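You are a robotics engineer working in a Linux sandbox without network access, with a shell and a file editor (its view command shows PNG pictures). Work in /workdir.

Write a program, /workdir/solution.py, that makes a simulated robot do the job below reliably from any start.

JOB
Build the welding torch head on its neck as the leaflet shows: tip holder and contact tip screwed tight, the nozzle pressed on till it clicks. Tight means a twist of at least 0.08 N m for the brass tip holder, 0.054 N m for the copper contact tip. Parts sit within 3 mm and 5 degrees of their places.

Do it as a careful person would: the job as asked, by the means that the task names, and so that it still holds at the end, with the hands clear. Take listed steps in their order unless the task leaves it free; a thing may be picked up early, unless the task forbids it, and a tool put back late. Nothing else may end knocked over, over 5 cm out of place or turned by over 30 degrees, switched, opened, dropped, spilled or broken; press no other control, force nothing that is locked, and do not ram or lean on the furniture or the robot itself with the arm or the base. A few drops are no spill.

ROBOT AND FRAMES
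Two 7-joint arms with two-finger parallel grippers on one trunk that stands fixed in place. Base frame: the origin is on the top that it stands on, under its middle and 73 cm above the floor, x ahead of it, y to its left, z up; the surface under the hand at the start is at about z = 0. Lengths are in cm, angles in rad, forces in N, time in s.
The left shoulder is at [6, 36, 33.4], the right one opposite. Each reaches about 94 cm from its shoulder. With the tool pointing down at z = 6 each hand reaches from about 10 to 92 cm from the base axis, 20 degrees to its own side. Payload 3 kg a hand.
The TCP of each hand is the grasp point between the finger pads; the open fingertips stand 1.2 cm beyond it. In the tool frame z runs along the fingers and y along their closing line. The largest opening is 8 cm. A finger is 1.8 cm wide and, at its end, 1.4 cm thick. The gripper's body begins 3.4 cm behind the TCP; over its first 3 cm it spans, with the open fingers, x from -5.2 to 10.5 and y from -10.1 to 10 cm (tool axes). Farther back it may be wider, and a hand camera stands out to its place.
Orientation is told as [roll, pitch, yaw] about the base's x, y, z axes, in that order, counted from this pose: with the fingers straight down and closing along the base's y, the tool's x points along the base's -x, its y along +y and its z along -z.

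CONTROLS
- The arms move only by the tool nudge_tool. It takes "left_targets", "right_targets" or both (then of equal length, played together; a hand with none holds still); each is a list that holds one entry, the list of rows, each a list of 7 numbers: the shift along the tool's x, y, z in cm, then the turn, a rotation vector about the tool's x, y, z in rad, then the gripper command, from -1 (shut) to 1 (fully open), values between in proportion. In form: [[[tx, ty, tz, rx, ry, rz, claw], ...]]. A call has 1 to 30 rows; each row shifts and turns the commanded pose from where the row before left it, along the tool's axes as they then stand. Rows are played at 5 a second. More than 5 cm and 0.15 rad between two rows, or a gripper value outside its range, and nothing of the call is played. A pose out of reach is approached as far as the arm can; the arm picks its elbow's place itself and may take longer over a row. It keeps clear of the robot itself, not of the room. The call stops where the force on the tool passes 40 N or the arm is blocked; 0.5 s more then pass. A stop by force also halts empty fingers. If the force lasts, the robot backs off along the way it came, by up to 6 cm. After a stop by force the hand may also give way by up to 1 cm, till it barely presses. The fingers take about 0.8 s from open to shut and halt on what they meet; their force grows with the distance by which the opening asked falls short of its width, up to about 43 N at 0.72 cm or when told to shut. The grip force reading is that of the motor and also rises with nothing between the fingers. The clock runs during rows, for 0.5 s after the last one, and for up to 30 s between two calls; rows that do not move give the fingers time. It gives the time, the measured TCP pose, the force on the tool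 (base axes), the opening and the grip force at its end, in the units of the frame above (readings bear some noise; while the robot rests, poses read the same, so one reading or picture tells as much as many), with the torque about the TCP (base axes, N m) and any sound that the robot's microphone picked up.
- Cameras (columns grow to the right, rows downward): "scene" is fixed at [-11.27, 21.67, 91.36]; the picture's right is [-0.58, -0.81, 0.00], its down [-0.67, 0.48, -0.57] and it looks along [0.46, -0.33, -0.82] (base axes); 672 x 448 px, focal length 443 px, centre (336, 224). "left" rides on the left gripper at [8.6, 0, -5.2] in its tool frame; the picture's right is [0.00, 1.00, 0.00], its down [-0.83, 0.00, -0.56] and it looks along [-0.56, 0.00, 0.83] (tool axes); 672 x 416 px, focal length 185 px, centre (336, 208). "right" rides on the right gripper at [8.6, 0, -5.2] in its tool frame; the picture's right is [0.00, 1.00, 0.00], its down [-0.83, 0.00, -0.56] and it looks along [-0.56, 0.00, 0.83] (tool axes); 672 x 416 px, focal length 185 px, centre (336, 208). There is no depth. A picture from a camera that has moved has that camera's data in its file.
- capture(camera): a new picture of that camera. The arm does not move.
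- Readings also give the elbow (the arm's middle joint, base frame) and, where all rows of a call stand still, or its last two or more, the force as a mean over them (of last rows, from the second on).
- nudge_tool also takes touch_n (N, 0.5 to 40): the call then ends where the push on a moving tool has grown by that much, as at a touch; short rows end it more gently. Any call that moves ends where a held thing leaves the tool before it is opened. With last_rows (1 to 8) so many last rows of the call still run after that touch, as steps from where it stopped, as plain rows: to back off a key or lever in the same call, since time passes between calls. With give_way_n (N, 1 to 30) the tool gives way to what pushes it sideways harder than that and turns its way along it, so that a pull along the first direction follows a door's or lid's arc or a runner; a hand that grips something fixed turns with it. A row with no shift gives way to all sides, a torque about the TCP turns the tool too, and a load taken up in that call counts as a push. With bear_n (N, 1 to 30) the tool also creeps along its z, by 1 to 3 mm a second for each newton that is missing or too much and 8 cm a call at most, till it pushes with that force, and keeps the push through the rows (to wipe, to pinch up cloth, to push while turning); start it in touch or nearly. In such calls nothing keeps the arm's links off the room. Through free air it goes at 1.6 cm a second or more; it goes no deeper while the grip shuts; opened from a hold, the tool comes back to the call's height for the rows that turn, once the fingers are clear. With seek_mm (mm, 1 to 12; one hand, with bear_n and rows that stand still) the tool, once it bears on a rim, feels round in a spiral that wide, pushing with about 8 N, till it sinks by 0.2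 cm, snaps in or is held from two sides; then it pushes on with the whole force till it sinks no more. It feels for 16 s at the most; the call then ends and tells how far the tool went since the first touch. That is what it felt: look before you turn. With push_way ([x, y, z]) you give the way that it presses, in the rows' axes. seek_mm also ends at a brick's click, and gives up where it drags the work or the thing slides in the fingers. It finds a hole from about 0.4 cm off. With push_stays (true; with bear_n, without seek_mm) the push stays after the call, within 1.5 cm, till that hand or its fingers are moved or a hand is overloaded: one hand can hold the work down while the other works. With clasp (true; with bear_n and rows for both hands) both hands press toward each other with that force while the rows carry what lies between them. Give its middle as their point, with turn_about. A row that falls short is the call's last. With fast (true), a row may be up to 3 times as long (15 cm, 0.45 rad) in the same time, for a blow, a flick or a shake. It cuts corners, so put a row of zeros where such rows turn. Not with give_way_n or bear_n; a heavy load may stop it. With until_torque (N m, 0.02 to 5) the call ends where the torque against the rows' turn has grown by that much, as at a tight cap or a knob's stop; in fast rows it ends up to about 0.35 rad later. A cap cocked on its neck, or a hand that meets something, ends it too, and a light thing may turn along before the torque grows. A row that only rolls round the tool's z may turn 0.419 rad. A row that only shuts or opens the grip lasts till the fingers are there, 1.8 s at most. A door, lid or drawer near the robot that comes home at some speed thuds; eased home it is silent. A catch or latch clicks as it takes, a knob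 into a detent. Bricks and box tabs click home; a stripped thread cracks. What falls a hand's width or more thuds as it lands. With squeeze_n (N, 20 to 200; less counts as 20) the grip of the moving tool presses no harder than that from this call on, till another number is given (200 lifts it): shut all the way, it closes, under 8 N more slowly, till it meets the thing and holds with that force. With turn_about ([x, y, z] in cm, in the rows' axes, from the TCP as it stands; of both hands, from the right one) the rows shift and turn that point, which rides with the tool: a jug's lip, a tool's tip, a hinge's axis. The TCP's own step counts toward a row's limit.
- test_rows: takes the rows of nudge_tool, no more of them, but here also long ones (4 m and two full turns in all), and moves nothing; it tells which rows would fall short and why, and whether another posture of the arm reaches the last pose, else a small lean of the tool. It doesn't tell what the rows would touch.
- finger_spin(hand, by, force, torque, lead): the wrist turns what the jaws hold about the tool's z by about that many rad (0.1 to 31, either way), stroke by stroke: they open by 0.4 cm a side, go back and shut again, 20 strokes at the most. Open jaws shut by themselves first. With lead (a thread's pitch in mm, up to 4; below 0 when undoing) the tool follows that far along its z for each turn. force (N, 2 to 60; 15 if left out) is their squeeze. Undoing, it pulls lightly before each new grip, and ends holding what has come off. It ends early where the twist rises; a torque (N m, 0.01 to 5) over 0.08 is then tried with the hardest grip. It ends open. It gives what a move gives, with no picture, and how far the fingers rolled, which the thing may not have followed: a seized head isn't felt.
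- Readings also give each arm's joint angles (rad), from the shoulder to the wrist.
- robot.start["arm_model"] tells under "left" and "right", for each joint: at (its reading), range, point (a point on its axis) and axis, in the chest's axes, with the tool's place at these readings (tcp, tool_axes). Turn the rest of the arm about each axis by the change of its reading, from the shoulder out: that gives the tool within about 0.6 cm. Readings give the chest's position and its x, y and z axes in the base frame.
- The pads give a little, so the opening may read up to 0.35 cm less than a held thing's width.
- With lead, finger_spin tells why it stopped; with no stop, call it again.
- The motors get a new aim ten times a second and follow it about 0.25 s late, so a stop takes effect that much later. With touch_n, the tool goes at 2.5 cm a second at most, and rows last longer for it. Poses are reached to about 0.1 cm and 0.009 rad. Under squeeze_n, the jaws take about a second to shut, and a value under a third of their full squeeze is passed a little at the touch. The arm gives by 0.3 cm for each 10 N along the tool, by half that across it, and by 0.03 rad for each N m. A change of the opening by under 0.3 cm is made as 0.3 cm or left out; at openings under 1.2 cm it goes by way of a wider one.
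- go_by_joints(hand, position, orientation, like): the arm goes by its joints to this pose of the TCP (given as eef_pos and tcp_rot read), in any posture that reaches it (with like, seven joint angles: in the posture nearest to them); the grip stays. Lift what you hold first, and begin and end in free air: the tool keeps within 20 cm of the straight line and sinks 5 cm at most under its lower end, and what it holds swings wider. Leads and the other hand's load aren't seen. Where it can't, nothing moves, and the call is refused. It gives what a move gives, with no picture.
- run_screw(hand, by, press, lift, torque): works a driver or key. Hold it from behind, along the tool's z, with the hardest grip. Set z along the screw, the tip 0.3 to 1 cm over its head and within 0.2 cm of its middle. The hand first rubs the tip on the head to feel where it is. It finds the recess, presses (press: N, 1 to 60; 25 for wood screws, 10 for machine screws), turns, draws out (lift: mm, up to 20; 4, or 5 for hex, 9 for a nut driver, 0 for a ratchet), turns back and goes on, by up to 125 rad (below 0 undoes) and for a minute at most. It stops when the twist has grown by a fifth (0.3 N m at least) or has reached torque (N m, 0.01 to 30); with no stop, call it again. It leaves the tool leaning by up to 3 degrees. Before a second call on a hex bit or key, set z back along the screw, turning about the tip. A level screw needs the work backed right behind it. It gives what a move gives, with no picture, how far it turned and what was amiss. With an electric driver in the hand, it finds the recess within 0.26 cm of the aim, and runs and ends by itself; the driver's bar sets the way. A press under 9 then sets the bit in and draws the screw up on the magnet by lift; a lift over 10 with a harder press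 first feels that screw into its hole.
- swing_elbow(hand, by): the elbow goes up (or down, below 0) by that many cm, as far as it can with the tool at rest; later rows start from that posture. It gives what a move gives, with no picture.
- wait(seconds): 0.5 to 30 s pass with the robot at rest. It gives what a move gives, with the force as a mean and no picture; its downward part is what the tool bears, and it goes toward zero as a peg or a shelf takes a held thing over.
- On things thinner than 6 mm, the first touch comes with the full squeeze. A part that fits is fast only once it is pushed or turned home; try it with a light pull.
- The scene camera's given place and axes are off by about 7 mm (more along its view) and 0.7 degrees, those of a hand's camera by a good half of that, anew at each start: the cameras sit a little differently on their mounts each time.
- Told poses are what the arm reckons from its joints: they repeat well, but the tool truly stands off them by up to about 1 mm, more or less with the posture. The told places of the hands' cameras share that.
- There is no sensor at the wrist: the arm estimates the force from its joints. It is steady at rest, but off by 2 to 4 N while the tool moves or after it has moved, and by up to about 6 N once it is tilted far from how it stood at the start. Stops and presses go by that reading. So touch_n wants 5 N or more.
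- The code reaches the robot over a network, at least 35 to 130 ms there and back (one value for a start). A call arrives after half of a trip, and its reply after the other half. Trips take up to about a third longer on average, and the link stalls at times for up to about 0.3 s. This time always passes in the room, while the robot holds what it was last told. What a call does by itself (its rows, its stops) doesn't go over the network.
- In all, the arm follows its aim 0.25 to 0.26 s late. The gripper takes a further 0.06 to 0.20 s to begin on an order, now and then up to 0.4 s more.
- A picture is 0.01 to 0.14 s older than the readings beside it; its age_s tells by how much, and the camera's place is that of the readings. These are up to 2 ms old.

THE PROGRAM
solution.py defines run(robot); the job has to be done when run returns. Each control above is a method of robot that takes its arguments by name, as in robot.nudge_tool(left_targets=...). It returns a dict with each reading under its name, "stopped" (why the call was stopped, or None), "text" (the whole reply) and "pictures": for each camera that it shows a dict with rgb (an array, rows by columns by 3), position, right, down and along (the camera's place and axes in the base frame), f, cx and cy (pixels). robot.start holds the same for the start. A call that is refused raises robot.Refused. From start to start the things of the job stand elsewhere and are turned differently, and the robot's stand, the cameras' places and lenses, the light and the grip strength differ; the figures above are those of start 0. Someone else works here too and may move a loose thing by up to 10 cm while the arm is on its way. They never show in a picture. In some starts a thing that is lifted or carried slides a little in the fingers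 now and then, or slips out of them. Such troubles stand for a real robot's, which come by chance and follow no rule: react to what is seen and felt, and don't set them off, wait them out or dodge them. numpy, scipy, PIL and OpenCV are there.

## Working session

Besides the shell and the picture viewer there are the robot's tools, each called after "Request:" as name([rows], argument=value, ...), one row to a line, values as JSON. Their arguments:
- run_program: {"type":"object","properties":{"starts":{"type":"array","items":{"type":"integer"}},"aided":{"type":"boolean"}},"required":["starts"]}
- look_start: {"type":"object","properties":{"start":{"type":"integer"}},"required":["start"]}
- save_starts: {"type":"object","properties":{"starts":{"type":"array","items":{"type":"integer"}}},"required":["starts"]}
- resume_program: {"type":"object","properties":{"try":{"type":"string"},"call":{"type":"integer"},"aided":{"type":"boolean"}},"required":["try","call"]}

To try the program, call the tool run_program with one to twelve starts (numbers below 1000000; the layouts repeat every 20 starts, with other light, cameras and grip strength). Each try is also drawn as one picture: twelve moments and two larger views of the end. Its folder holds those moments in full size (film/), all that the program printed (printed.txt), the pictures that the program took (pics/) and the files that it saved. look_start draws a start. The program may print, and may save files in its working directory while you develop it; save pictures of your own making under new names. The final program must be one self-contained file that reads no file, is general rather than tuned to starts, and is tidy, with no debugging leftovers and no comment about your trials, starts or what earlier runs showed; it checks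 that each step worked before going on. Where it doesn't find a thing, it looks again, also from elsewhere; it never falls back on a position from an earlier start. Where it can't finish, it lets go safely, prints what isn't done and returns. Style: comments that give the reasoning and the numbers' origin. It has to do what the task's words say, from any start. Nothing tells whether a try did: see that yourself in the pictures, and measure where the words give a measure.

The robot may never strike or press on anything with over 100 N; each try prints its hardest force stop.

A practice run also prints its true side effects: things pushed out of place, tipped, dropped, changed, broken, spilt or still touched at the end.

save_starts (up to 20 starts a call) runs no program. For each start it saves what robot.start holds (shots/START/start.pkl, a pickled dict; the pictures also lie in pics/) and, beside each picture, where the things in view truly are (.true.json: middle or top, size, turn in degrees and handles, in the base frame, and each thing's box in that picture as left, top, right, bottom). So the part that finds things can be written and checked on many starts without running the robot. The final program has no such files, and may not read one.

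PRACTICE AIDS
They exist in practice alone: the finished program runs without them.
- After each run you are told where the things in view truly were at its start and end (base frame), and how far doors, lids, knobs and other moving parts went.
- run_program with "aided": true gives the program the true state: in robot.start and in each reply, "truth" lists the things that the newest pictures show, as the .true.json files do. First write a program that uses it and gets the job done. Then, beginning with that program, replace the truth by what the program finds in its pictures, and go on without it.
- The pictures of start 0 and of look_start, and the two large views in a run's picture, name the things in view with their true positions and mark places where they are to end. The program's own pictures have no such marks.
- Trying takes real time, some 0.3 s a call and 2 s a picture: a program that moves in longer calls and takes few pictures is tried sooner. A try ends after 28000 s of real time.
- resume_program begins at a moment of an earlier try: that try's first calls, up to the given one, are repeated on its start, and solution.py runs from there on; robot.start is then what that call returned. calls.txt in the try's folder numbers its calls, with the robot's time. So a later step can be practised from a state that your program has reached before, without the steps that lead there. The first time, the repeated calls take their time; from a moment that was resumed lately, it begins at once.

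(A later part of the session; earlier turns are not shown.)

```bash
cd /workdir; wc -l src/*.py; cat mk.sh; cat src/10_basics.py src/20_camera.py
```

```text
   55 src/10_basics.py
  159 src/20_camera.py
  200 src/30_parts.py
   64 src/40_joints.py
  270 src/45_room.py
  209 src/50_arm.py
  133 src/55_grasps.py
   82 src/60_sight.py
  417 src/70_job.py
 1589 total
#!/bin/bash
cd /workdir; cat src/*.py "$@" > solution.py; python3 -c "exec(open('solution.py').read())"
from typing import NamedTuple

import cv2
import numpy as np
from scipy import ndimage
from scipy.optimize import least_squares
from scipy.spatial.transform import Rotation

UP = np.array([0.0, 0.0, 1.0])
TOOL_DOWN = np.diag([-1.0, 1.0, -1.0])  # the tool's axes at roll = pitch = yaw = 0


def unit(v):
    return v / np.linalg.norm(v, axis=-1, keepdims=True)


def turn(rotvec):
    return Rotation.from_rotvec(rotvec).as_matrix()


def rotvec_of(R):
    return Rotation.from_matrix(R).as_rotvec()


def angle_between(A, B):
    return np.linalg.norm(rotvec_of(A.T @ B))


def bend(a, b):
    """The shortest turn from direction a to direction b."""
    normal = np.cross(a, b)
    return turn(unit(normal + 1e-12) * np.arctan2(np.linalg.norm(normal), a @ b))


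def heading(angle):
    return np.array([np.cos(angle), np.sin(angle), 0.0])


def frame(z, x):
    """Axes with this z, and an x as near as can be to the one given."""
    z = unit(np.asarray(z, float))
    x = unit(x - z * np.dot(x, z))
    return np.column_stack([x, np.cross(z, x), z])


def down(yaw):
    """The tool pointing straight down; its camera then looks toward heading(yaw)."""
    return frame(-UP, -heading(yaw))


def across(axis):
    """Two unit vectors square to an axis and to each other."""
    F = frame(axis, np.eye(3)[np.argmin(np.abs(axis))])
    return F[:, 0], F[:, 1]


# ---------------------------------------------------------------- cameras

# The hand camera as built, in the tool frame (from the robot's description).
CAMERA_AT = np.array([8.63, 0.0, -5.18])
CAMERA_AXES = frame([-0.5618, 0.0, 0.8273], np.array([0.0, 1.0, 0.0]))


def mounted(error):
    """Place and axes of a hand camera in the tool frame, given how it sits off on its mount."""
    return CAMERA_AT + CAMERA_AXES @ error[:3], CAMERA_AXES @ turn(error[3:6])


def sample(image, pixels):
    """An image's values between pixel centres, which lie at half-integer places."""
    grid = (pixels.reshape(-1, pixels.shape[-2], 2) - 0.5).astype(np.float32)
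    found = cv2.remap(image, grid, None, cv2.INTER_LINEAR, borderMode=cv2.BORDER_REPLICATE)
    return found.reshape(pixels.shape[:-1] + image.shape[2:])


def gripper_boxes(opening):
    """The hand as boxes (low and high corners) in the tool frame, after the robot's description
    and pictures of one hand taken by the other. Its own camera sees the first five."""
    w = opening / 2 - 0.05
    return np.array([
        ((-0.9, w, -0.6), (0.9, w + 1.4, 1.2)), ((-0.9, -w - 1.4, -0.6), (0.9, -w, 1.2)),  # fingertips
        ((-1.1, w + 0.2, -3.4), (1.1, w + 2.7, -0.6)), ((-1.1, -w - 2.7, -3.4), (1.1, -w - 0.2, -0.6)),
        ((-2.1, -10.3, -11), (2.1, 10.3, -3.4)),  # body, which widens toward the wrist
        ((-2.7, -4.5, -11), (2.7, 4.5, -5)), ((-3.2, -4.5, -11), (3.2, 4.5, -7)),
        ((-5.3, -1.7, -8.1), (0, 1.7, -4.3)),  # the box on its back
        ((0, -0.6, -10), (5.5, 0.6, -7.6)), ((5.5, -0.6, -9), (8, 0.6, -6.6)),  # the camera's stalk
        ((7.3, -1.4, -8.5), (10.8, 1.4, -4.7)),  # the camera
        ((-3.3, -10.3, -16), (3.3, 10.3, -10.5)), ((-5.2, -5.2, -30), (5.2, 5.2, -10))])  # wrist


def behind(screen, eye, points):
    """Which points are hidden from the eye by a screen: (place, axes, boxes in that frame)."""
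    p, R, boxes = screen
    rays = R.T @ (points - eye).reshape(-1, 3).T + 1e-9
    low, high = np.moveaxis(boxes - (eye - p) @ R, 1, 0)[..., None] / rays
    enter, leave = np.minimum(low, high).max(1), np.maximum(low, high).min(1)
    return np.any((enter < leave) & (enter < 1) & (leave > 0), 0).reshape(points.shape[:-1])


class View:
    """A picture with the place and axes (right, down, along) of its camera, and the screens
    known to stand in it. `gain` turns the bench's colour into a mid grey."""

    def __init__(self, picture, at, axes, screens=(), gain=1.0):
        self.rgb = (picture["rgb"] * gain).astype(np.float32)
        self.f = picture["f"]
        self.centre = np.array([picture["cx"], picture["cy"]])
        self.at, self.axes, self.screens = at, axes, list(screens)

    def project(self, points):
        local = (points - self.at) @ self.axes
        return local[..., :2] / np.maximum(local[..., 2:], 0.1) * self.f + self.centre

    def inside(self, pixels, margin=2):
        size = np.array(self.rgb.shape[1::-1])
        return np.all((pixels > margin) & (pixels < size - margin), axis=-1)

    def sees(self, points):
        """Which points are in the picture and behind no screen."""
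        seen = ((points - self.at) @ self.axes[:, 2] > 1) & self.inside(self.project(points))
        for screen in self.screens:
            seen &= ~behind(screen, self.at, points)
        return seen

    def unscreened(self):
        """The picture's pixels that show no screen."""
        pixels = np.stack(np.meshgrid(*[np.arange(n) + 0.5 for n in self.rgb.shape[1::-1]]), -1)
        rays = np.dstack([(pixels - self.centre) / self.f, np.ones(pixels.shape[:2])]) @ self.axes.T
        return cv2.erode(np.float32(self.sees(self.at + 100 * rays)), np.ones((9, 9)))

    def normals(self, points, tangents, outward):
        """Picture places of points on an edge, and the edge's normals toward the side `outward`."""
        pixels = self.project(points)
        along = unit(self.project(points + 0.01 * tangents) - pixels + 1e-9)
        normal = along[:, ::-1] * [-1, 1]
        side = np.sum(normal * (self.project(points + 0.01 * outward) - pixels), 1)
        return pixels, normal * np.where(side < 0, -1, 1)[:, None]

    def find_edges(self, pixels, normals, reach, channels, rise):
        """The steepest step within `reach` pixels along each normal, and its steepness.

        `channels` maps colours to the values that matter, `rise` their slopes to the one sought."""
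        steps = np.arange(-reach - 2, reach + 2.01, 0.25)
        line = pixels[:, None] + steps[:, None] * normals[:, None]
        aside = (normals[:, ::-1] * [-1, 1])[:, None]
        profile = sum(sample(self.rgb, line + k * aside) for k in (-1, 0, 1)) / 3
        slope = rise(4 * ndimage.gaussian_filter1d(channels(profile), 3, axis=1, order=1))
        liked = slope * (1 - 0.4 * (steps / reach) ** 2)  # of two like steps, the nearer
        peak = (slope >= np.roll(slope, 1, 1)) & (slope > np.roll(slope, -1, 1)) & (np.abs(steps) <= reach)
        rows, i = np.arange(len(pixels)), np.argmax(np.where(peak, liked, -1e9)[:, 1:-1], 1) + 1
        a, b, c = slope[rows, i - 1], slope[rows, i], slope[rows, i + 1]
        offset = steps[i] + 0.125 * (a - c) / np.minimum(a - 2 * b + c, -1e-6)
        good = peak[rows, i] & self.inside(pixels, reach + 2)
        return pixels + np.where(good, offset, 0)[:, None] * normals, np.where(good, b, 0)


def finger_edges(opening):
    """Sharp edges of the gripper in the tool frame: points, tangents, outward sides, and
    whether the inner side is a black pad. The sizes were measured with a calibrated camera."""
    x, tip, root = 0.822, 1.02, -0.515  # the pad's half width and its two ends
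    rows = []
    for side in (1, -1):
        flip, shift = np.array([1, side, 1]), np.array([0, side * opening / 2, 0])
        for a, b, out, n in (((x, 0.1, tip), (x, 0.7, tip), (0, 0, 1), 5),
                             ((-x, 0.05, root), (-x, 0.6, root), (-1, 0, 0), 5),
                             ((x, 0.92, tip), (x, 0.92, root), (0, 1, 0), 12),
                             ((x, 0.785, root), (-x, 0.785, root), (0, 1, 0), 8)):
            a, b = a * flip + shift, b * flip + shift
            rows += [(a + (b - a) * t, b - a, out * flip, True) for t in np.linspace(0.15, 0.85, n)]
    rows += [((1.677, y, -3.448), (0, 1, 0), (0, 0, 1), False) for y in np.linspace(-7.5, 7.5, 30)]
    return [np.array(column) for column in zip(*rows)]


def calibrate(pictures):
    """How a hand camera sits on its mount, from (picture, opening) pairs of the empty fingers.

    Returns the mount's error and the share of the pads' edges that fit it."""
    # A start from the black pads: their middles give the camera's shift across its view and,
    # by how far apart they look, along it. Only the pads are dark against every background.
    picture, opening = max(pictures, key=lambda pair: pair[1])
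    view = View(picture, *mounted(np.zeros(6)))
    greys = [other["rgb"].mean(2) for other, width in pictures if width > opening - 0.2]
    dark = np.all([grey < 0.55 * np.median(grey[240:350]) for grey in greys], 0).astype(np.float32)
    pads = np.array([[0.0, side * (opening / 2 + 0.4), 0.25] for side in (-1, 1)])
    cover = cv2.blur(dark, (21, 43))
    seen = []
    for u, v in view.project(pads).astype(int):
        window = cover[v - 20:v + 21, u - 20:u + 21]
        seen.append(np.argwhere(window >= 0.98 * window.max()).mean(0)[::-1] + [u - 19.5, v - 19.5])
    shift = least_squares(lambda e: (View(picture, *mounted(np.r_[e, 0, 0, 0])).project(pads) - seen).ravel(),
                          np.zeros(3)).x
    error = np.r_[shift, 0, 0, 0, 0]  # the last is by how much blur moves the pads' edges

    for reach in (6, 4, 2.5, 2):
        found = []
        for picture, opening in pictures:
            points, tangents, outward, pad = finger_edges(opening)
            view = View(picture, *mounted(error))
            pixels, normals = view.normals(points, tangents, outward)
            edges, steep = view.find_edges(pixels, normals, reach, lambda rgb: rgb.mean(2),
                                           lambda slope: np.where(pad[:, None], slope, np.abs(slope)))
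            keep = steep > 3
            found.append((picture, points[keep], edges[keep], normals[keep], pad[keep]))

        def misses(e):
            return [np.sum((View(pic, *mounted(e)).project(p) - edge) * n, 1) + e[6] * pad
                    for pic, p, edge, n, pad in found]

        # The mount is stated to be good to some 0.25 cm and 0.005 rad an axis; edges to 0.3 px.
        error = least_squares(lambda e: np.concatenate(misses(e) + [0.3 * e / ([0.5] * 3 + [0.005] * 3 + [0.3])]),
                              error, loss="cauchy", f_scale=0.3, x_scale=[1, 1, 1, 0.1, 0.1, 0.1, 10]).x
    fitting = sum(np.sum(np.abs(m[f[4]]) < 0.6) for m, f in zip(misses(error), found))
    return error[:6], fitting / (len(pictures) * np.sum(pad))
```

```bash
cd /workdir; cat src/30_parts.py
```

```text
# ---------------------------------------------------------------- the parts, and finding them

def warmth(rgb):
    """Red less blue as a share of the brightness. Shadows and highlights don't change it: it is
    -0.3 on the blue stand, nil on the bench, and 0.02 to 0.04 on nickel and on cream plastic."""
    return (rgb[..., 0] - rgb[..., 2]) / (rgb.sum(-1) + 30)


class Finish(NamedTuple):
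    """A vivid finish has a hue in degrees, and a mix of red, green and blue that is nil on grey.
    A pale one shows by its warmth, and by steps of brightness as far as these can be trusted."""
    hue: float = None
    mix: tuple = None
    trust: float = 0.0

    def channels(self, rgb):
        """How much of the finish there is, scaled like a grey level, and the grey level."""
        tint = rgb @ self.mix if self.mix else 1500 * np.clip(warmth(rgb), -0.015, 0.04)
        return np.float32(np.stack([tint, rgb.mean(-1)], -1))

    def step(self, slopes, mouth, aloft):
        """The step sought across an edge, from the channels' slopes away from the surface: the
        finish fades at the outline, and a bore's mouth is dark. Aloft, a pale part may show
        against the leaflet's paper, which is as warm; there any step will do."""
        tint, grey = slopes[..., 0], slopes[..., 1]
        return np.where(mouth, -grey, np.hypot(tint / 2, grey) if aloft and not self.mix else self.trust * np.abs(grey) - tint)

    def shows(self, rgb):
        """How much each pixel looks like this finish, from 0 to 1."""
        hue, saturation, _ = cv2.cvtColor(rgb, cv2.COLOR_RGB2HSV).transpose(2, 0, 1)
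        vivid = np.clip((saturation - 0.2) / 0.2, 0, 1)
        if self.mix:
            return vivid * np.exp(-(((hue - self.hue + 180) % 360 - 180) / 13) ** 2)
        # The blurred edge of a vivid thing looks pale and warm, too.
        return (1 - ndimage.maximum_filter(vivid, 5)) * np.clip(warmth(rgb) / 0.02, -0.5, 1)


BRASS, COPPER, RED = Finish(45, (0.5, 0.5, -1)), Finish(22, (1, -0.3, -0.7)), Finish(8, (1, -0.7, -0.3))
CREAM, NICKEL = Finish(trust=0.5), Finish(trust=0.1)  # nickel's highlights are not its outline


class Shape:
    """A turned part: (height, radius) up its outside, the radii of the mouths of its bores at the
    bottom and at the top, and where its bottom end belongs. All were measured in pictures.
    `grips` are the TCP's heights up the part for a hand across its lower half and for one from above."""

    def __init__(self, name, finish, profile, bores, seat, grips=(None, None)):
        self.name, self.finish, self.bores, self.seat = name, finish, bores, seat
        self.low_grip, self.top_grip = grips
        self.length, self.radius = profile[-1][0], max(r for _, r in profile)
        closed = np.array([(0, 0), *profile, (self.length, 0)])
        self.s, self.r = closed[:, 0] - self.length / 2, closed[:, 1]
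        self.reversible = bores[0] == bores[1] and profile[0][1] == profile[-1][1]


RING = Shape("insulator ring", CREAM, [(0, 0.975), (1.2, 0.975)], (0.65, 0.65), 7.0, (-0.3, 1.35))
HOLDER = Shape("tip holder", BRASS, [(0, 0.7), (2.52, 0.7), (2.6, 0.62)], (0.48, 0.35), 8.2, (0.38, 2.6))
DIFFUSER = Shape("gas diffuser", RED, [(0, 0.975), (2.2, 0.975)], (0.77, 0.77), 8.2, (0.2, 2.0))
TIP = Shape("contact tip", COPPER, [(0, 0.21), (0.1, 0.3), (0.7, 0.3), (0.7, 0.5), (2.45, 0.5), (3.1, 0.27)],
            (0, 0), 10.1, (0.5, 2.8))
NOZZLE = Shape("gas nozzle", NICKEL, [(0, 1.23), (5.2, 1.23), (7.8, 0.93)], (1.04, 0.78), 5.5, (2.0, 4.9))
PARTS = (RING, HOLDER, DIFFUSER, TIP, NOZZLE)  # in the leaflet's order
# The neck's brass end: the shoulder that takes the ring, and the threaded stud.
NECK = Shape("neck", BRASS, [(0, 0.575), (1.2, 0.575), (1.2, 0.4), (1.9, 0.4), (2.0, 0.3)], (0, 0), 7.0)


class Solid(NamedTuple):
    """A shape with the place of its middle, and its axis from the bottom end to the top."""
    shape: Shape
    at: np.ndarray
    axis: np.ndarray

    @property
    def aloft(self):
        return self.at[2] > 8.5

    def point(self, height):
        return self.at + np.multiply.outer(np.asarray(height) - self.shape.length / 2, self.axis)

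    def out_of(self, p, R):
        """From the frame of a tool at this pose into the base frame."""
        return Solid(self.shape, p + R @ self.at, R @ self.axis)

    def into(self, p, R):
        return Solid(self.shape, (self.at - p) @ R, self.axis @ R)

    def flipped(self):
        return Solid(self.shape, self.at, -self.axis)

    def contains(self, points):
        s = (points - self.at) @ self.axis
        r = np.linalg.norm(points - self.at - s[..., None] * self.axis, axis=-1)
        return r < np.interp(s, self.shape.s, self.shape.r, 0, 0) - 0.03

    def edges(self, view):
        """What a view shows of the outline and of a bore's mouth: points, tangents, sides away
        from the part's own surface, and which of them belong to the mouth."""
        shape, axis = self.shape, self.axis
        height = (view.at - self.at) @ axis
        front = view.at - self.at - height * axis
        distance, front = np.linalg.norm(front), unit(front + 1e-9)
        aside = np.cross(axis, front)

        def radial(angle):
            return np.multiply.outer(np.cos(angle), front) + np.multiply.outer(np.sin(angle), aside)

        rows = []  # height, radius, angle, tangent (round, along, out), side (out, along), mouth
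        s, r = shape.s, shape.r
        ds, dr = unit(np.column_stack([np.diff(s), np.diff(r)])).T
        round_ = np.linspace(0, 2 * np.pi, 36, endpoint=False)
        facing = (ds * (distance * np.cos(round_)[:, None] - r[1:]) - dr * (height - s[1:])) > 0
        for i in range(1, len(ds)):
            # A rim is outline where only one of the two faces that meet in it is turned to the eye.
            rows += [(s[i], r[i], a, 1, 0, 0, ds[i - 1] + ds[i], -dr[i - 1] - dr[i], 0)
                     for a in round_[facing[:, i - 1] != facing[:, i]][::1 if r[i] > 0.45 else 2]]
            # A cone or cylinder is outline along the two lines where the line of sight grazes it.
            graze = (r[i] + dr[i] / max(ds[i], 1e-9) * (height - s[i])) / max(distance, 1e-9)
            if ds[i] > 0 and abs(graze) < 1:
                n = int((s[i + 1] - s[i]) / (0.2 * shape.radius) + 0.5)
                rows += [(s[i] + t * (s[i + 1] - s[i]), r[i] + t * (r[i + 1] - r[i]), sign * np.arccos(graze),
                          0, ds[i], dr[i], ds[i], -dr[i], 0) for t in (np.arange(n) + 0.5) / max(n, 1) for sign in (1, -1)]
        for end, bore in zip((-1, 1), shape.bores):
            if bore and end * height - shape.length / 2 > 0.3 * distance:
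                rows += [(end * shape.length / 2, bore, a, 1, 0, 0, -1, 0, 1) for a in round_[::2]]
        table = np.array(rows)
        out, round_ = radial(table[:, 2]), radial(table[:, 2] + np.pi / 2)
        points = self.at + table[:, :1] * axis + table[:, 1:2] * out
        tangents = table[:, 3:4] * round_ + table[:, 4:5] * axis + table[:, 5:6] * out
        sides, mouth = table[:, 6:7] * out + table[:, 7:8] * axis, table[:, 8] > 0
        sight = points + np.linspace(-2, 2, 20)[:, None, None] * unit(view.at - points)
        keep = view.sees(points) & (mouth | ~self.contains(sight).any(0))
        return points[keep], tangents[keep], sides[keep], mouth[keep]


def search(guesses, views, shifts=np.zeros((1, 3)), blur=1.0):
    """Try each guess at each shift. Returns (score, solid) for each guess, the best first.

    The score is the mean cosine between the picture's gradient and the edge's normal, so it
    hardly depends on the light; gradients no steeper than the grain count for little."""
    finish = guesses[0].shape.finish
    scores, counts = np.zeros((len(guesses), len(shifts))), np.zeros((len(guesses), 1))
    for view in views:
        smooth = cv2.GaussianBlur(finish.channels(view.rgb), (0, 0), blur)
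        slopes = [cv2.Sobel(smooth, cv2.CV_32F, *d, ksize=1) / 2 for d in ((1, 0), (0, 1))]
        for k, guess in enumerate(guesses):
            points, tangents, sides, mouth = guess.edges(view)
            if len(points) < 8:
                continue
            pixels, normals = view.normals(points, tangents, sides)
            pixels = pixels + (view.project(guess.at + shifts) - view.project(guess.at))[:, None]
            (gx, gy), (nx, ny) = (sample(slope, pixels) for slope in slopes), np.float32(normals.T[..., None])
            over, along = (finish.step(slope, mouth, guess.aloft) for slope in (gx * nx + gy * ny, gx * ny - gy * nx))
            scores[k] += np.sum(over / np.sqrt(over ** 2 + along ** 2 + 16 / blur), 1)
            counts[k] += len(points)
    scores /= counts + 15  # so that a few edge points can't score high by chance
    found = [(row.max(), guess._replace(at=guess.at + shifts[row.argmax()])) for row, guess in zip(scores, guesses)]
    return sorted(found, key=lambda pair: -pair[0])


def refine(solid, views, axes, spread, reaches=(3, 2, 1.5)):
    """Fit a solid to the edges in the views. `spread` is how far it is expected to be off: three
    shifts along and three turns about `axes`. Returns it, and the share of its edges that fit."""
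    def moved(e):
        return axes @ (e[:3] * spread[:3]), turn(axes @ (e[3:] * spread[3:]))

    guess, finish, e, spread = solid, solid.shape.finish, np.zeros(6), np.asarray(spread)
    for reach in reaches:
        found, count = [], 0
        shift, R = moved(e)
        for view in views:
            points, tangents, sides, mouth = solid.edges(view)
            if len(points) < 8:
                continue
            pixels, normals = view.normals(points, tangents, sides)
            edges, steep = view.find_edges(pixels, normals, reach, finish.channels,
                                           lambda slopes: finish.step(slopes, mouth[:, None], guess.aloft))
            keep = steep > 2.5  # grey levels a pixel; the grain reaches about 1.5
            # A mouth's edge is a chamfer, whose look changes with the light, so it weighs less.
            weight = np.minimum(steep / 8, 1) * np.where(mouth, 0.5, 1)
            found.append((view, (points[keep] - solid.at) @ R, edges[keep], normals[keep], weight[keep]))
            count += len(points)

        def misses(e, weighted):
            shift, R = moved(e)
            return np.concatenate([np.zeros(0)] + [
                np.sum((view.project(guess.at + shift + local @ R.T) - edge) * normal, 1) * weight ** weighted
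                for view, local, edge, normal, weight in found])

        # Neighbouring edge points err alike, so each counts as good to 1 px only. Far ones are
        # weighed down afresh in each round.
        for _ in range(4):
            miss = misses(e, True)
            slopes = np.column_stack([(misses(e + 1e-3 * d, True) - miss) / 1e-3 for d in np.eye(6)])
            trust = 1 / (1 + (misses(e, False) / (0.3 * reach)) ** 2)
            e = e - np.linalg.solve(slopes.T * trust @ slopes + np.eye(6), slopes.T * trust @ miss + e)
        shift, R = moved(e)
        solid = Solid(guess.shape, guess.at + shift, R @ guess.axis)
    return solid, np.sum(np.abs(misses(e, False)) < 0.8) / max(count, 20)
```

```bash
cd /workdir; cat src/40_joints.py src/45_room.py
```

```text
# ---------------------------------------------------------------- the arm's joints

class Joints:
    """One arm's kinematics, from the model that the robot gives. Postures come in batches."""

    def __init__(self, start, hand):
        model = start["arm_model"][hand]
        chest, origin = np.array(start["chest axes"]).T, np.array(start["chest position"])
        self.rest, self.range = np.array(model["at"]), np.array(model["range"])
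        self.points = np.array(model["point"]) @ chest.T + origin
        self.axes = unit(np.array(model["axis"]) @ chest.T)
        self.tcp = chest @ model["tcp"] + origin
        self.tool = turn(rotvec_of(chest @ np.array(model["tool_axes"]).T))
        self.shoulder = self.points[0]

    def forward(self, q):
        """The TCP, the tool's axes, and a point and the axis of each joint."""
        turns = turn(((q - self.rest)[..., None] * self.axes).reshape(-1, 3)).reshape(-1, 7, 3, 3)
        R, shift = np.tile(np.eye(3), (len(q), 1, 1)), np.zeros((len(q), 3))
        points, axes = np.empty((2, len(q), 7, 3))
        for i in range(7):
            points[:, i], axes[:, i] = R @ self.points[i] + shift, R @ self.axes[i]
            R = R @ turns[:, i]
            shift = points[:, i] - R @ self.points[i]
        return R @ self.tcp + shift, R @ self.tool, points, axes

    def solve(self, p, R, q, lean):
        """Newton's method from postures q, with the elbow `lean` cm to the left of the upright
        plane through shoulder and wrist (None: as it is). Returns the postures and which of
        them reach the pose."""
        left = unit(np.cross(UP, p - 20 * R[:, 2] - self.shoulder))
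        if lean is None:
            lean = (self.forward(q)[2][:, 3] - self.shoulder) @ left
        for _ in range(30):
            at, tool, points, axes = self.forward(q)
            miss = np.column_stack([(p - at) / 30, rotvec_of(R @ tool.transpose(0, 2, 1)),
                                    (lean - (points[:, 3] - self.shoulder) @ left) / 30])
            elbow = np.cross(axes, points[:, 3:4] - points) @ left * (np.arange(7) < 3)
            J = np.concatenate([np.cross(axes, at[:, None] - points) / 30, axes, elbow[..., None] / 30], 2)
            step = np.linalg.solve(J @ J.transpose(0, 2, 1) + 1e-3 * np.eye(7), J @ miss[..., None])[..., 0]
            q = q + step / np.maximum(1, 2 * np.abs(step).max(1, keepdims=True))
            q = np.clip(q, self.range[:, 0] + 0.08, self.range[:, 1] - 0.08)
            if np.abs(step).max() < 1e-3:
                break
        return q, np.linalg.norm(miss[:, :6], axis=1) < 3e-3

    def postures(self, p, R, near):
        """Postures that reach a pose, the easiest first: joints mid-range, elbow upright, and
        not far from `near`."""
        out = p - 20 * R[:, 2] - self.shoulder  # the wrist lies 20 cm behind the TCP
        bearing = self.axes[0, 2] * np.arctan2(out[1], out[0])
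        lean, roll = np.meshgrid([0.0, -7, 7, -14, 14], [-2.7, -0.8, 1.1])
        seeds = np.array([[bearing, 0.3, 0, 2.3, 0, 0.7, r] for r in roll.ravel()])
        q, reached = self.solve(p, R, seeds, lean.ravel())
        strain = (q - self.range.mean(1)) / np.ptp(self.range, axis=1) * 2
        cost = (np.sum(strain ** 8 + 0.02 * (q - near) ** 2, 1) + 0.1 * q[:, 2] ** 2
                + 0.3 * (lean.ravel() / 14) ** 2)
        found = []
        for i in np.argsort(cost):
            if reached[i] and all(np.abs(q[i] - other).max() > 0.15 for other in found):
                found.append(q[i])
        return found


# ---------------------------------------------------------------- the bench and what stands on it

CELL = 0.2  # cm to a cell of the maps
BENCH = np.stack(np.meshgrid(np.arange(-4, 66, CELL), np.arange(-50, 50, CELL), [0.0], indexing="ij"), -1)[:, :, 0]
# The neck's stand as boxes round the neck's foot, y toward the gas pipe: plate, post, clamp, pipe.
STAND = np.array([((-3.5, -3.9, 0), (3.5, 8.4, 0.7)), ((-2, -3.1, 0), (2, -1.2, 3.2)),
                  ((-1.65, -3.05, 0), (1.65, 1.9, 5.05)), ((-0.8, 1.9, 0), (0.8, 8.2, 3.4))])
PLATE = STAND[0, 1, 2]
RACK = np.array([(-2, -2.5, 0), (2, 2.5, 1.2)])
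SLEEVE = Shape("neck's sleeve", None, [(0, 1.24), (0.45, 1.24), (0.45, 0.98), (1.95, 0.98)], (0, 0), 5.05)
# The leaflet stands like an easel, 42 cm wide and 26.5 cm high; its face leans back by this much.
LEAN = 0.58
WALL = 66.0  # the hands stay short of this; the wall behind the bench is some 70 cm ahead
# The robot's own fixed parts as balls (x, y, z, radius): the arms' feet, and the mast between
# them with its foot and bracket.
ROBOT = np.array([(5, y, z, 10) for y in (-36, 36) for z in range(0, 45, 4)] + [(1, 0, z, 3) for z in range(10, 60, 2)]
                 + [(0, 0, 0, 5.5), (0, 0, 3, 5.5), (0, 0, 6, 5.5), (5, 0, 9, 3.8)], float)


def top_view(view, z):
    """A picture redrawn on the level plane at height z, and where that plane is in sight."""
    points = BENCH + z * UP
    return sample(view.rgb, view.project(points)), view.sees(points)


def agreed(maps):
    """The mean of (values, in sight) maps over the views; nil where fewer than two see a place."""
    count = sum(seen.astype(int) for _, seen in maps)
    return (sum(values * seen for values, seen in maps) / np.maximum(count, 1) * (count >= 2)).astype(np.float32)


def peaks(values, blur, count):
    """The bench places of a map's highest peaks, after a blur of so many cm."""
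    values = cv2.GaussianBlur(values, (0, 0), blur / CELL)
    tops = (values == ndimage.maximum_filter(values, int(4 * blur / CELL))) & (values > 0.15 * values.max())
    return BENCH[tops][np.argsort(-values[tops])[:count]]


def grid(*spans):
    """All combinations of the values along each axis."""
    return np.stack(np.meshgrid(*spans, indexing="ij"), -1).reshape(-1, len(spans))


def box_surface(low, high, spacing):
    """Points on the faces of a box."""
    points = grid(*[np.linspace(a, b, int((b - a) / spacing) + 2) for a, b in zip(low, high)])
    return points[np.any(np.isclose(points, low) | np.isclose(points, high), 1)]


def balls(points, radius):
    return np.column_stack([points, np.broadcast_to(radius, len(points))])


def extent(p, R, boxes):
    """The lowest and the highest coordinates of a hand's boxes in the base frame."""
    middles, halves = p + boxes.mean(1) @ R.T, (boxes[:, 1] - boxes[:, 0]) / 2 @ np.abs(R.T)
    return (middles - halves).min(0), (middles + halves).max(0)


def clearance(p, R, boxes, obstacles):
    """How far a hand's boxes are from the balls, the wall and, fingers apart, the bench."""
    local = R.T @ (obstacles[:, :3] - p).T
    gaps = np.maximum(np.maximum(boxes[:, 0, :, None] - local, local - boxes[:, 1, :, None]), 0)
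    nearest = np.min(np.sqrt(np.sum(gaps ** 2, 1).min(0)) - obstacles[:, 3], initial=99)
    low, high = extent(p, R, boxes[2:])
    return min(nearest, low[2] - 0.3, WALL - high[0])


def balls_of(solid, margin=0.1):
    """A solid as rings of small balls."""
    shape = solid.shape
    s, angle = grid(np.linspace(0.01, shape.length - 0.01, int(shape.length / 0.4) + 2), np.arange(12) * np.pi / 6).T
    u, v = across(solid.axis)
    out = np.outer(np.cos(angle), u) + np.outer(np.sin(angle), v)
    return balls(solid.point(s) + np.interp(s - shape.length / 2, shape.s, shape.r)[:, None] * out, margin)


def find_rectangle(views, box, coloured):
    """The best match, from 0 to 1, of a box's top to a colour, with its middle and its yaw."""
    values = agreed([(coloured(rgb), seen) for rgb, seen in (top_view(view, box[1, 2]) for view in views)])
    cells, matches = grid(*[np.arange(-45, 46) * CELL] * 2, [0.0]), []
    for yaw in np.radians(np.arange(0, 180, 2)):
        outside = np.max((np.abs(cells @ turn(yaw * UP)) - (box[1] - box[0]) / 2)[:, :2], 1).reshape(91, 91)
        # The colour just inside the edge and not just outside; the middle may be covered.
        weights = np.float32(-outside * np.exp(-(outside / 0.8) ** 2))
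        match = cv2.filter2D(values, -1, weights / weights[weights > 0].sum())
        matches.append((match.max(), BENCH.reshape(-1, 3)[match.argmax()], yaw))
    return max(matches, key=lambda match: match[0])


def find_rack(views):
    """The middle and axes of the empty rack for contact tips, or None."""
    match, middle, yaw = find_rectangle(
        views, RACK, lambda rgb: np.clip(np.minimum(warmth(rgb), 0.1 - warmth(rgb)) / 0.025, 0, 1))
    return (middle, turn(yaw * UP)) if match > 0.45 else None


def find_stand(views):
    """The neck and the axes of its stand, or None. The neck is near one end of the blue plate."""
    low, high = STAND[0]
    _, middle, yaw = find_rectangle(views, STAND[0], lambda rgb: np.clip(-warmth(rgb) / 0.12, 0, 1))
    found = []
    for axes in (turn(yaw * UP), turn((yaw + np.pi) * UP)):
        guess = Solid(NECK, middle - axes @ [0, (low[1] + high[1]) / 2, 0] + 8.0 * UP, UP)
        found.append((*search([guess], views, grid(*[np.arange(-0.8, 0.81, 0.1)] * 2, [0.0]))[0], axes))
    score, neck, axes = max(found, key=lambda entry: entry[0])
    return (refine(neck, views, np.eye(3), [0.2, 0.2] + [1e-3] * 4)[0], axes) if score > 0.4 else None


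def find_leaflet(views, neck):
    """A point on the foot of the leaflet's face, and axes with x level into it, or None.

    Only on the true face does its print look alike from all places."""
    details = []
    for view in views:
        grey = view.rgb.mean(2)
        detail = cv2.GaussianBlur(grey, (0, 0), 1.5) - cv2.GaussianBlur(grey, (0, 0), 5)
        details.append(np.pad((np.tanh(detail / 10) * view.unscreened())[1:-1, 1:-1], 1))
    face = grid(np.arange(1, 20, 0.5), np.arange(-8, 13, 0.5)) @ [[LEAN, 0, 1], [0, 1, 0]]
    feet = np.r_[neck.at[:2], 0] + np.outer(np.arange(4, 30, 0.25), heading(0))
    matches = []
    for yaw in np.radians(np.arange(-21, 21.1, 1.5)):
        points = feet[:, None] + face @ turn(yaw * UP).T
        seen = np.array([sample(detail, view.project(points)) for view, detail in zip(views, details)])
        energy = np.sum(seen ** 2, (0, 2))
        likeness = (np.sum(seen.sum(0) ** 2, 1) - energy) / (energy + 0.1 * len(face))
        matches.append((likeness.max(), feet[likeness.argmax()], turn(yaw * UP)))
    likeness, foot, axes = max(matches, key=lambda match: match[0])
    return (foot, axes) if likeness > 0.9 else None


def find_clutter(views, known):
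    """The map's cells under other work: broad dark or coloured patches that are not `known`."""
    odd = agreed([((np.ptp(rgb, axis=2) > 0.26 * rgb.max(2)) | (rgb.mean(2) < 64), seen)
                  for rgb, seen in (top_view(view, 0.5) for view in views)])
    disc = cv2.getStructuringElement(cv2.MORPH_ELLIPSE, (21, 21))  # wider than any part or tape
    broad = cv2.morphologyEx(np.uint8((odd > 0.45) & ~known), cv2.MORPH_OPEN, disc)
    return ndimage.binary_fill_holes(cv2.morphologyEx(broad, cv2.MORPH_CLOSE, disc, iterations=2))


def resting_poses(shape, place):
    """The ways a part can rest on the bench at a place: on either end, or on its side."""
    steps = 36 if shape.length > 5 else 24
    axes = [UP, -UP] + [heading(2 * np.pi * i / steps) for i in range(steps)]
    if shape.reversible:
        axes = axes[:1] + axes[2:2 + steps // 2]
    return [Solid(shape, place + UP * (shape.length / 2 if axis[2] else shape.radius), axis) for axis in axes]


def cells_at(values, points):
    return ndimage.map_coordinates(np.float32(values), (points - BENCH[0, 0]).reshape(-1, 3).T[:2] / CELL, order=1)


def standing_out(solid, values):
    """How much higher a map is on a part than a little way outside it."""
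    inside = solid.at + 0.8 * (balls_of(solid)[:, :3] - solid.at)
    rim = np.array([heading(angle) for angle in np.arange(12) * np.pi / 6]) * (solid.shape.radius + 1.1)
    outside = solid.point([0.2, solid.shape.length - 0.2])[:, None] + rim
    return np.clip(cells_at(values, inside).mean() - max(np.percentile(cells_at(values, outside), 70), 0), 0, 1)


def best_resting_pose(shape, place, views, span, blur):
    """The (score, solid) that fits best within `span` of a place, on the bench or the stand's plate."""
    steps = np.linspace(-span, span, 13)
    ranked = search(resting_poses(shape, place), views[:3], grid(steps, steps, [0.0, PLATE]), blur)
    fitted = [refine(solid, views, np.eye(3), [0.3, 0.3, 0.2, 0.1, 0.1, 0.15], (2 * blur, 2, 1.5))[0]
              for _, solid in ranked[:4]]
    return search(fitted, views)[0]


def find_part(shape, views, allowed):
    """Where a part may lie, as (score, solid): at the patches of its finish, the pose whose
    outline fits best. The true part scores 0.6 to 0.9."""
    values = agreed([(shape.finish.shows(rgb), seen)
                     for rgb, seen in (top_view(view, shape.radius + 0.3) for view in views)])
    values = ndimage.grey_closing(values, 5)  # over a bore's dark mouth
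    blur, found = (shape.radius + shape.length / 2) / 3, []
    # Less the surroundings' share, so that large things of the same finish don't count.
    for place in peaks((values - cv2.GaussianBlur(values, (0, 0), 3 * blur / CELL)) * allowed, blur, 9):
        seeing = sorted((view for view in views if view.sees(place + UP)),
                        key=lambda view: np.linalg.norm(view.at - place))
        score, solid = best_resting_pose(shape, place, seeing, 0.15 * shape.length + 0.4, 1.5)
        found.append((score * (0.4 + 0.6 * standing_out(solid, values)), solid))
    return found


class Room:
    """What the hands must keep clear of, as small balls, and what blocks the cameras' sight."""

    def __init__(self):
        self.neck = None
        self.loose = {}  # where each part that is still to be fitted was last seen
        self.built = []  # the parts on the neck
        self.doubted = {shape: [] for shape in PARTS}  # places where a closer look didn't show it

    def survey(self, views):
        """Find the things that stay; false if the neck or the leaflet doesn't show."""
        stand = find_stand(views)
        leaflet = stand and find_leaflet(views, stand[0])
        if not leaflet:
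            return False
        (self.neck, axes), (foot, facing) = stand, leaflet
        base = np.r_[self.neck.at[:2], 0]
        # The neighbours' leaflets stand in a row with this one, so the board is taken as endless.
        board = frame(facing @ [LEAN, 0, 1], facing[:, 0])
        self.stand, self.board = (base, axes), (foot, board, np.array([[(-0.5, -70, -1), (1, 70, 31)]]))
        ahead = (BENCH - foot) @ facing[:, 0] < -0.5
        on_stand = np.all(np.abs(((BENCH - base) @ axes - STAND[0].mean(0))[..., :2]) < [5, 8], -1)
        clutter = find_clutter(views, on_stand | ~ahead)
        self.open_bench = ahead & ~ndimage.binary_dilation(clutter, np.ones((3, 3)), 12)
        for x, y, _, radius in ROBOT[ROBOT[:, 2] == 0]:
            self.open_bench &= np.hypot(BENCH[..., 0] - x, BENCH[..., 1] - y) > radius + 1.5
        cells = BENCH[::5, ::5][clutter[::5, ::5]]
        # The radii are margins for how well each was found. Other work stands up to 7 cm high.
        things = [balls(base + box_surface(*box, 0.4) @ axes.T, 0.05) for box in STAND]
        things += [balls_of(self.on_neck(SLEEVE)), balls_of(self.on_neck(NECK)),
                   balls(foot + grid([0.0], np.arange(-45, 45.0), np.arange(0, 32.0)) @ board.T, 0.7)]
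        things += [balls(cells + z * UP, 0.7) for z in (1, 3, 5, 7)] + [ROBOT]
        rack = find_rack(views)
        if rack:
            self.open_bench &= np.any(np.abs((BENCH - rack[0]) @ rack[1]) > RACK[1] + 0.3, -1)
            things.append(balls(rack[0] + box_surface(*RACK, 0.6) @ rack[1].T, 0.3))
        self.fixed = np.vstack(things)
        return True

    def locate(self, views):
        """Look for loose parts; the ones most easily told go first, and then claim their places."""
        allowed = self.open_bench.copy()
        for shape in (DIFFUSER, HOLDER, TIP, NOZZLE, RING):
            if shape not in self.built:
                found = [(score - 0.15 * sum(np.linalg.norm(solid.at - at) < 1.5 for at in self.doubted[shape]), solid)
                         for score, solid in find_part(shape, views, allowed)]
                score, solid = max(found, key=lambda pair: pair[0], default=(0, None))
                if score > 0.45:
                    self.loose[shape] = solid
            if shape in self.loose:
                spine = self.loose[shape].point(np.linspace(0, shape.length, 9))
                allowed &= np.linalg.norm((BENCH[:, :, None] - spine)[..., :2], axis=-1).min(2) > shape.radius + 0.3

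    def on_neck(self, shape, neck=None):
        """A shape at its seat."""
        return Solid(shape, np.r_[(neck or self.neck).at[:2], shape.seat + shape.length / 2], UP)

    @property
    def top(self):
        return max(shape.seat + shape.length for shape in [NECK] + self.built)

    def screens(self):
        if not self.neck:
            return []
        column = [(-0.7, -0.7, 0), (0.7, 0.7, max(shape.seat + shape.length for shape in [SLEEVE] + self.built))]
        return [(*self.stand, np.r_[STAND[1:], [column]]), self.board]

    def obstacles(self, near, but=None):
        """The balls within a hand's size of a place, less those of one part."""
        solids = [self.on_neck(shape) for shape in self.built] + list(self.loose.values())
        found = np.vstack([self.fixed] + [balls_of(solid, 0.15) for solid in solids if solid.shape is not but])
        return found[np.linalg.norm(found[:, :3] - near, axis=1) < 32]

    def clearance(self, p, R, opening, held=None):
        """How far a hand at this pose, with what it holds, is from touching anything."""
        boxes = gripper_boxes(opening)
        if held:
            half = np.abs(held.axis) * held.shape.length / 2 + held.shape.radius
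            boxes = np.r_[boxes, [(held.at - half, held.at + half)]]
        if not self.neck:  # till the survey, all that is known is that the leaflets stand far out
            return min(WALL - extent(p, R, boxes)[1][0], p[2] - (27 if p[0] > 40 else 15))
        return clearance(p, R, boxes, self.obstacles(p, held and held.shape))
```

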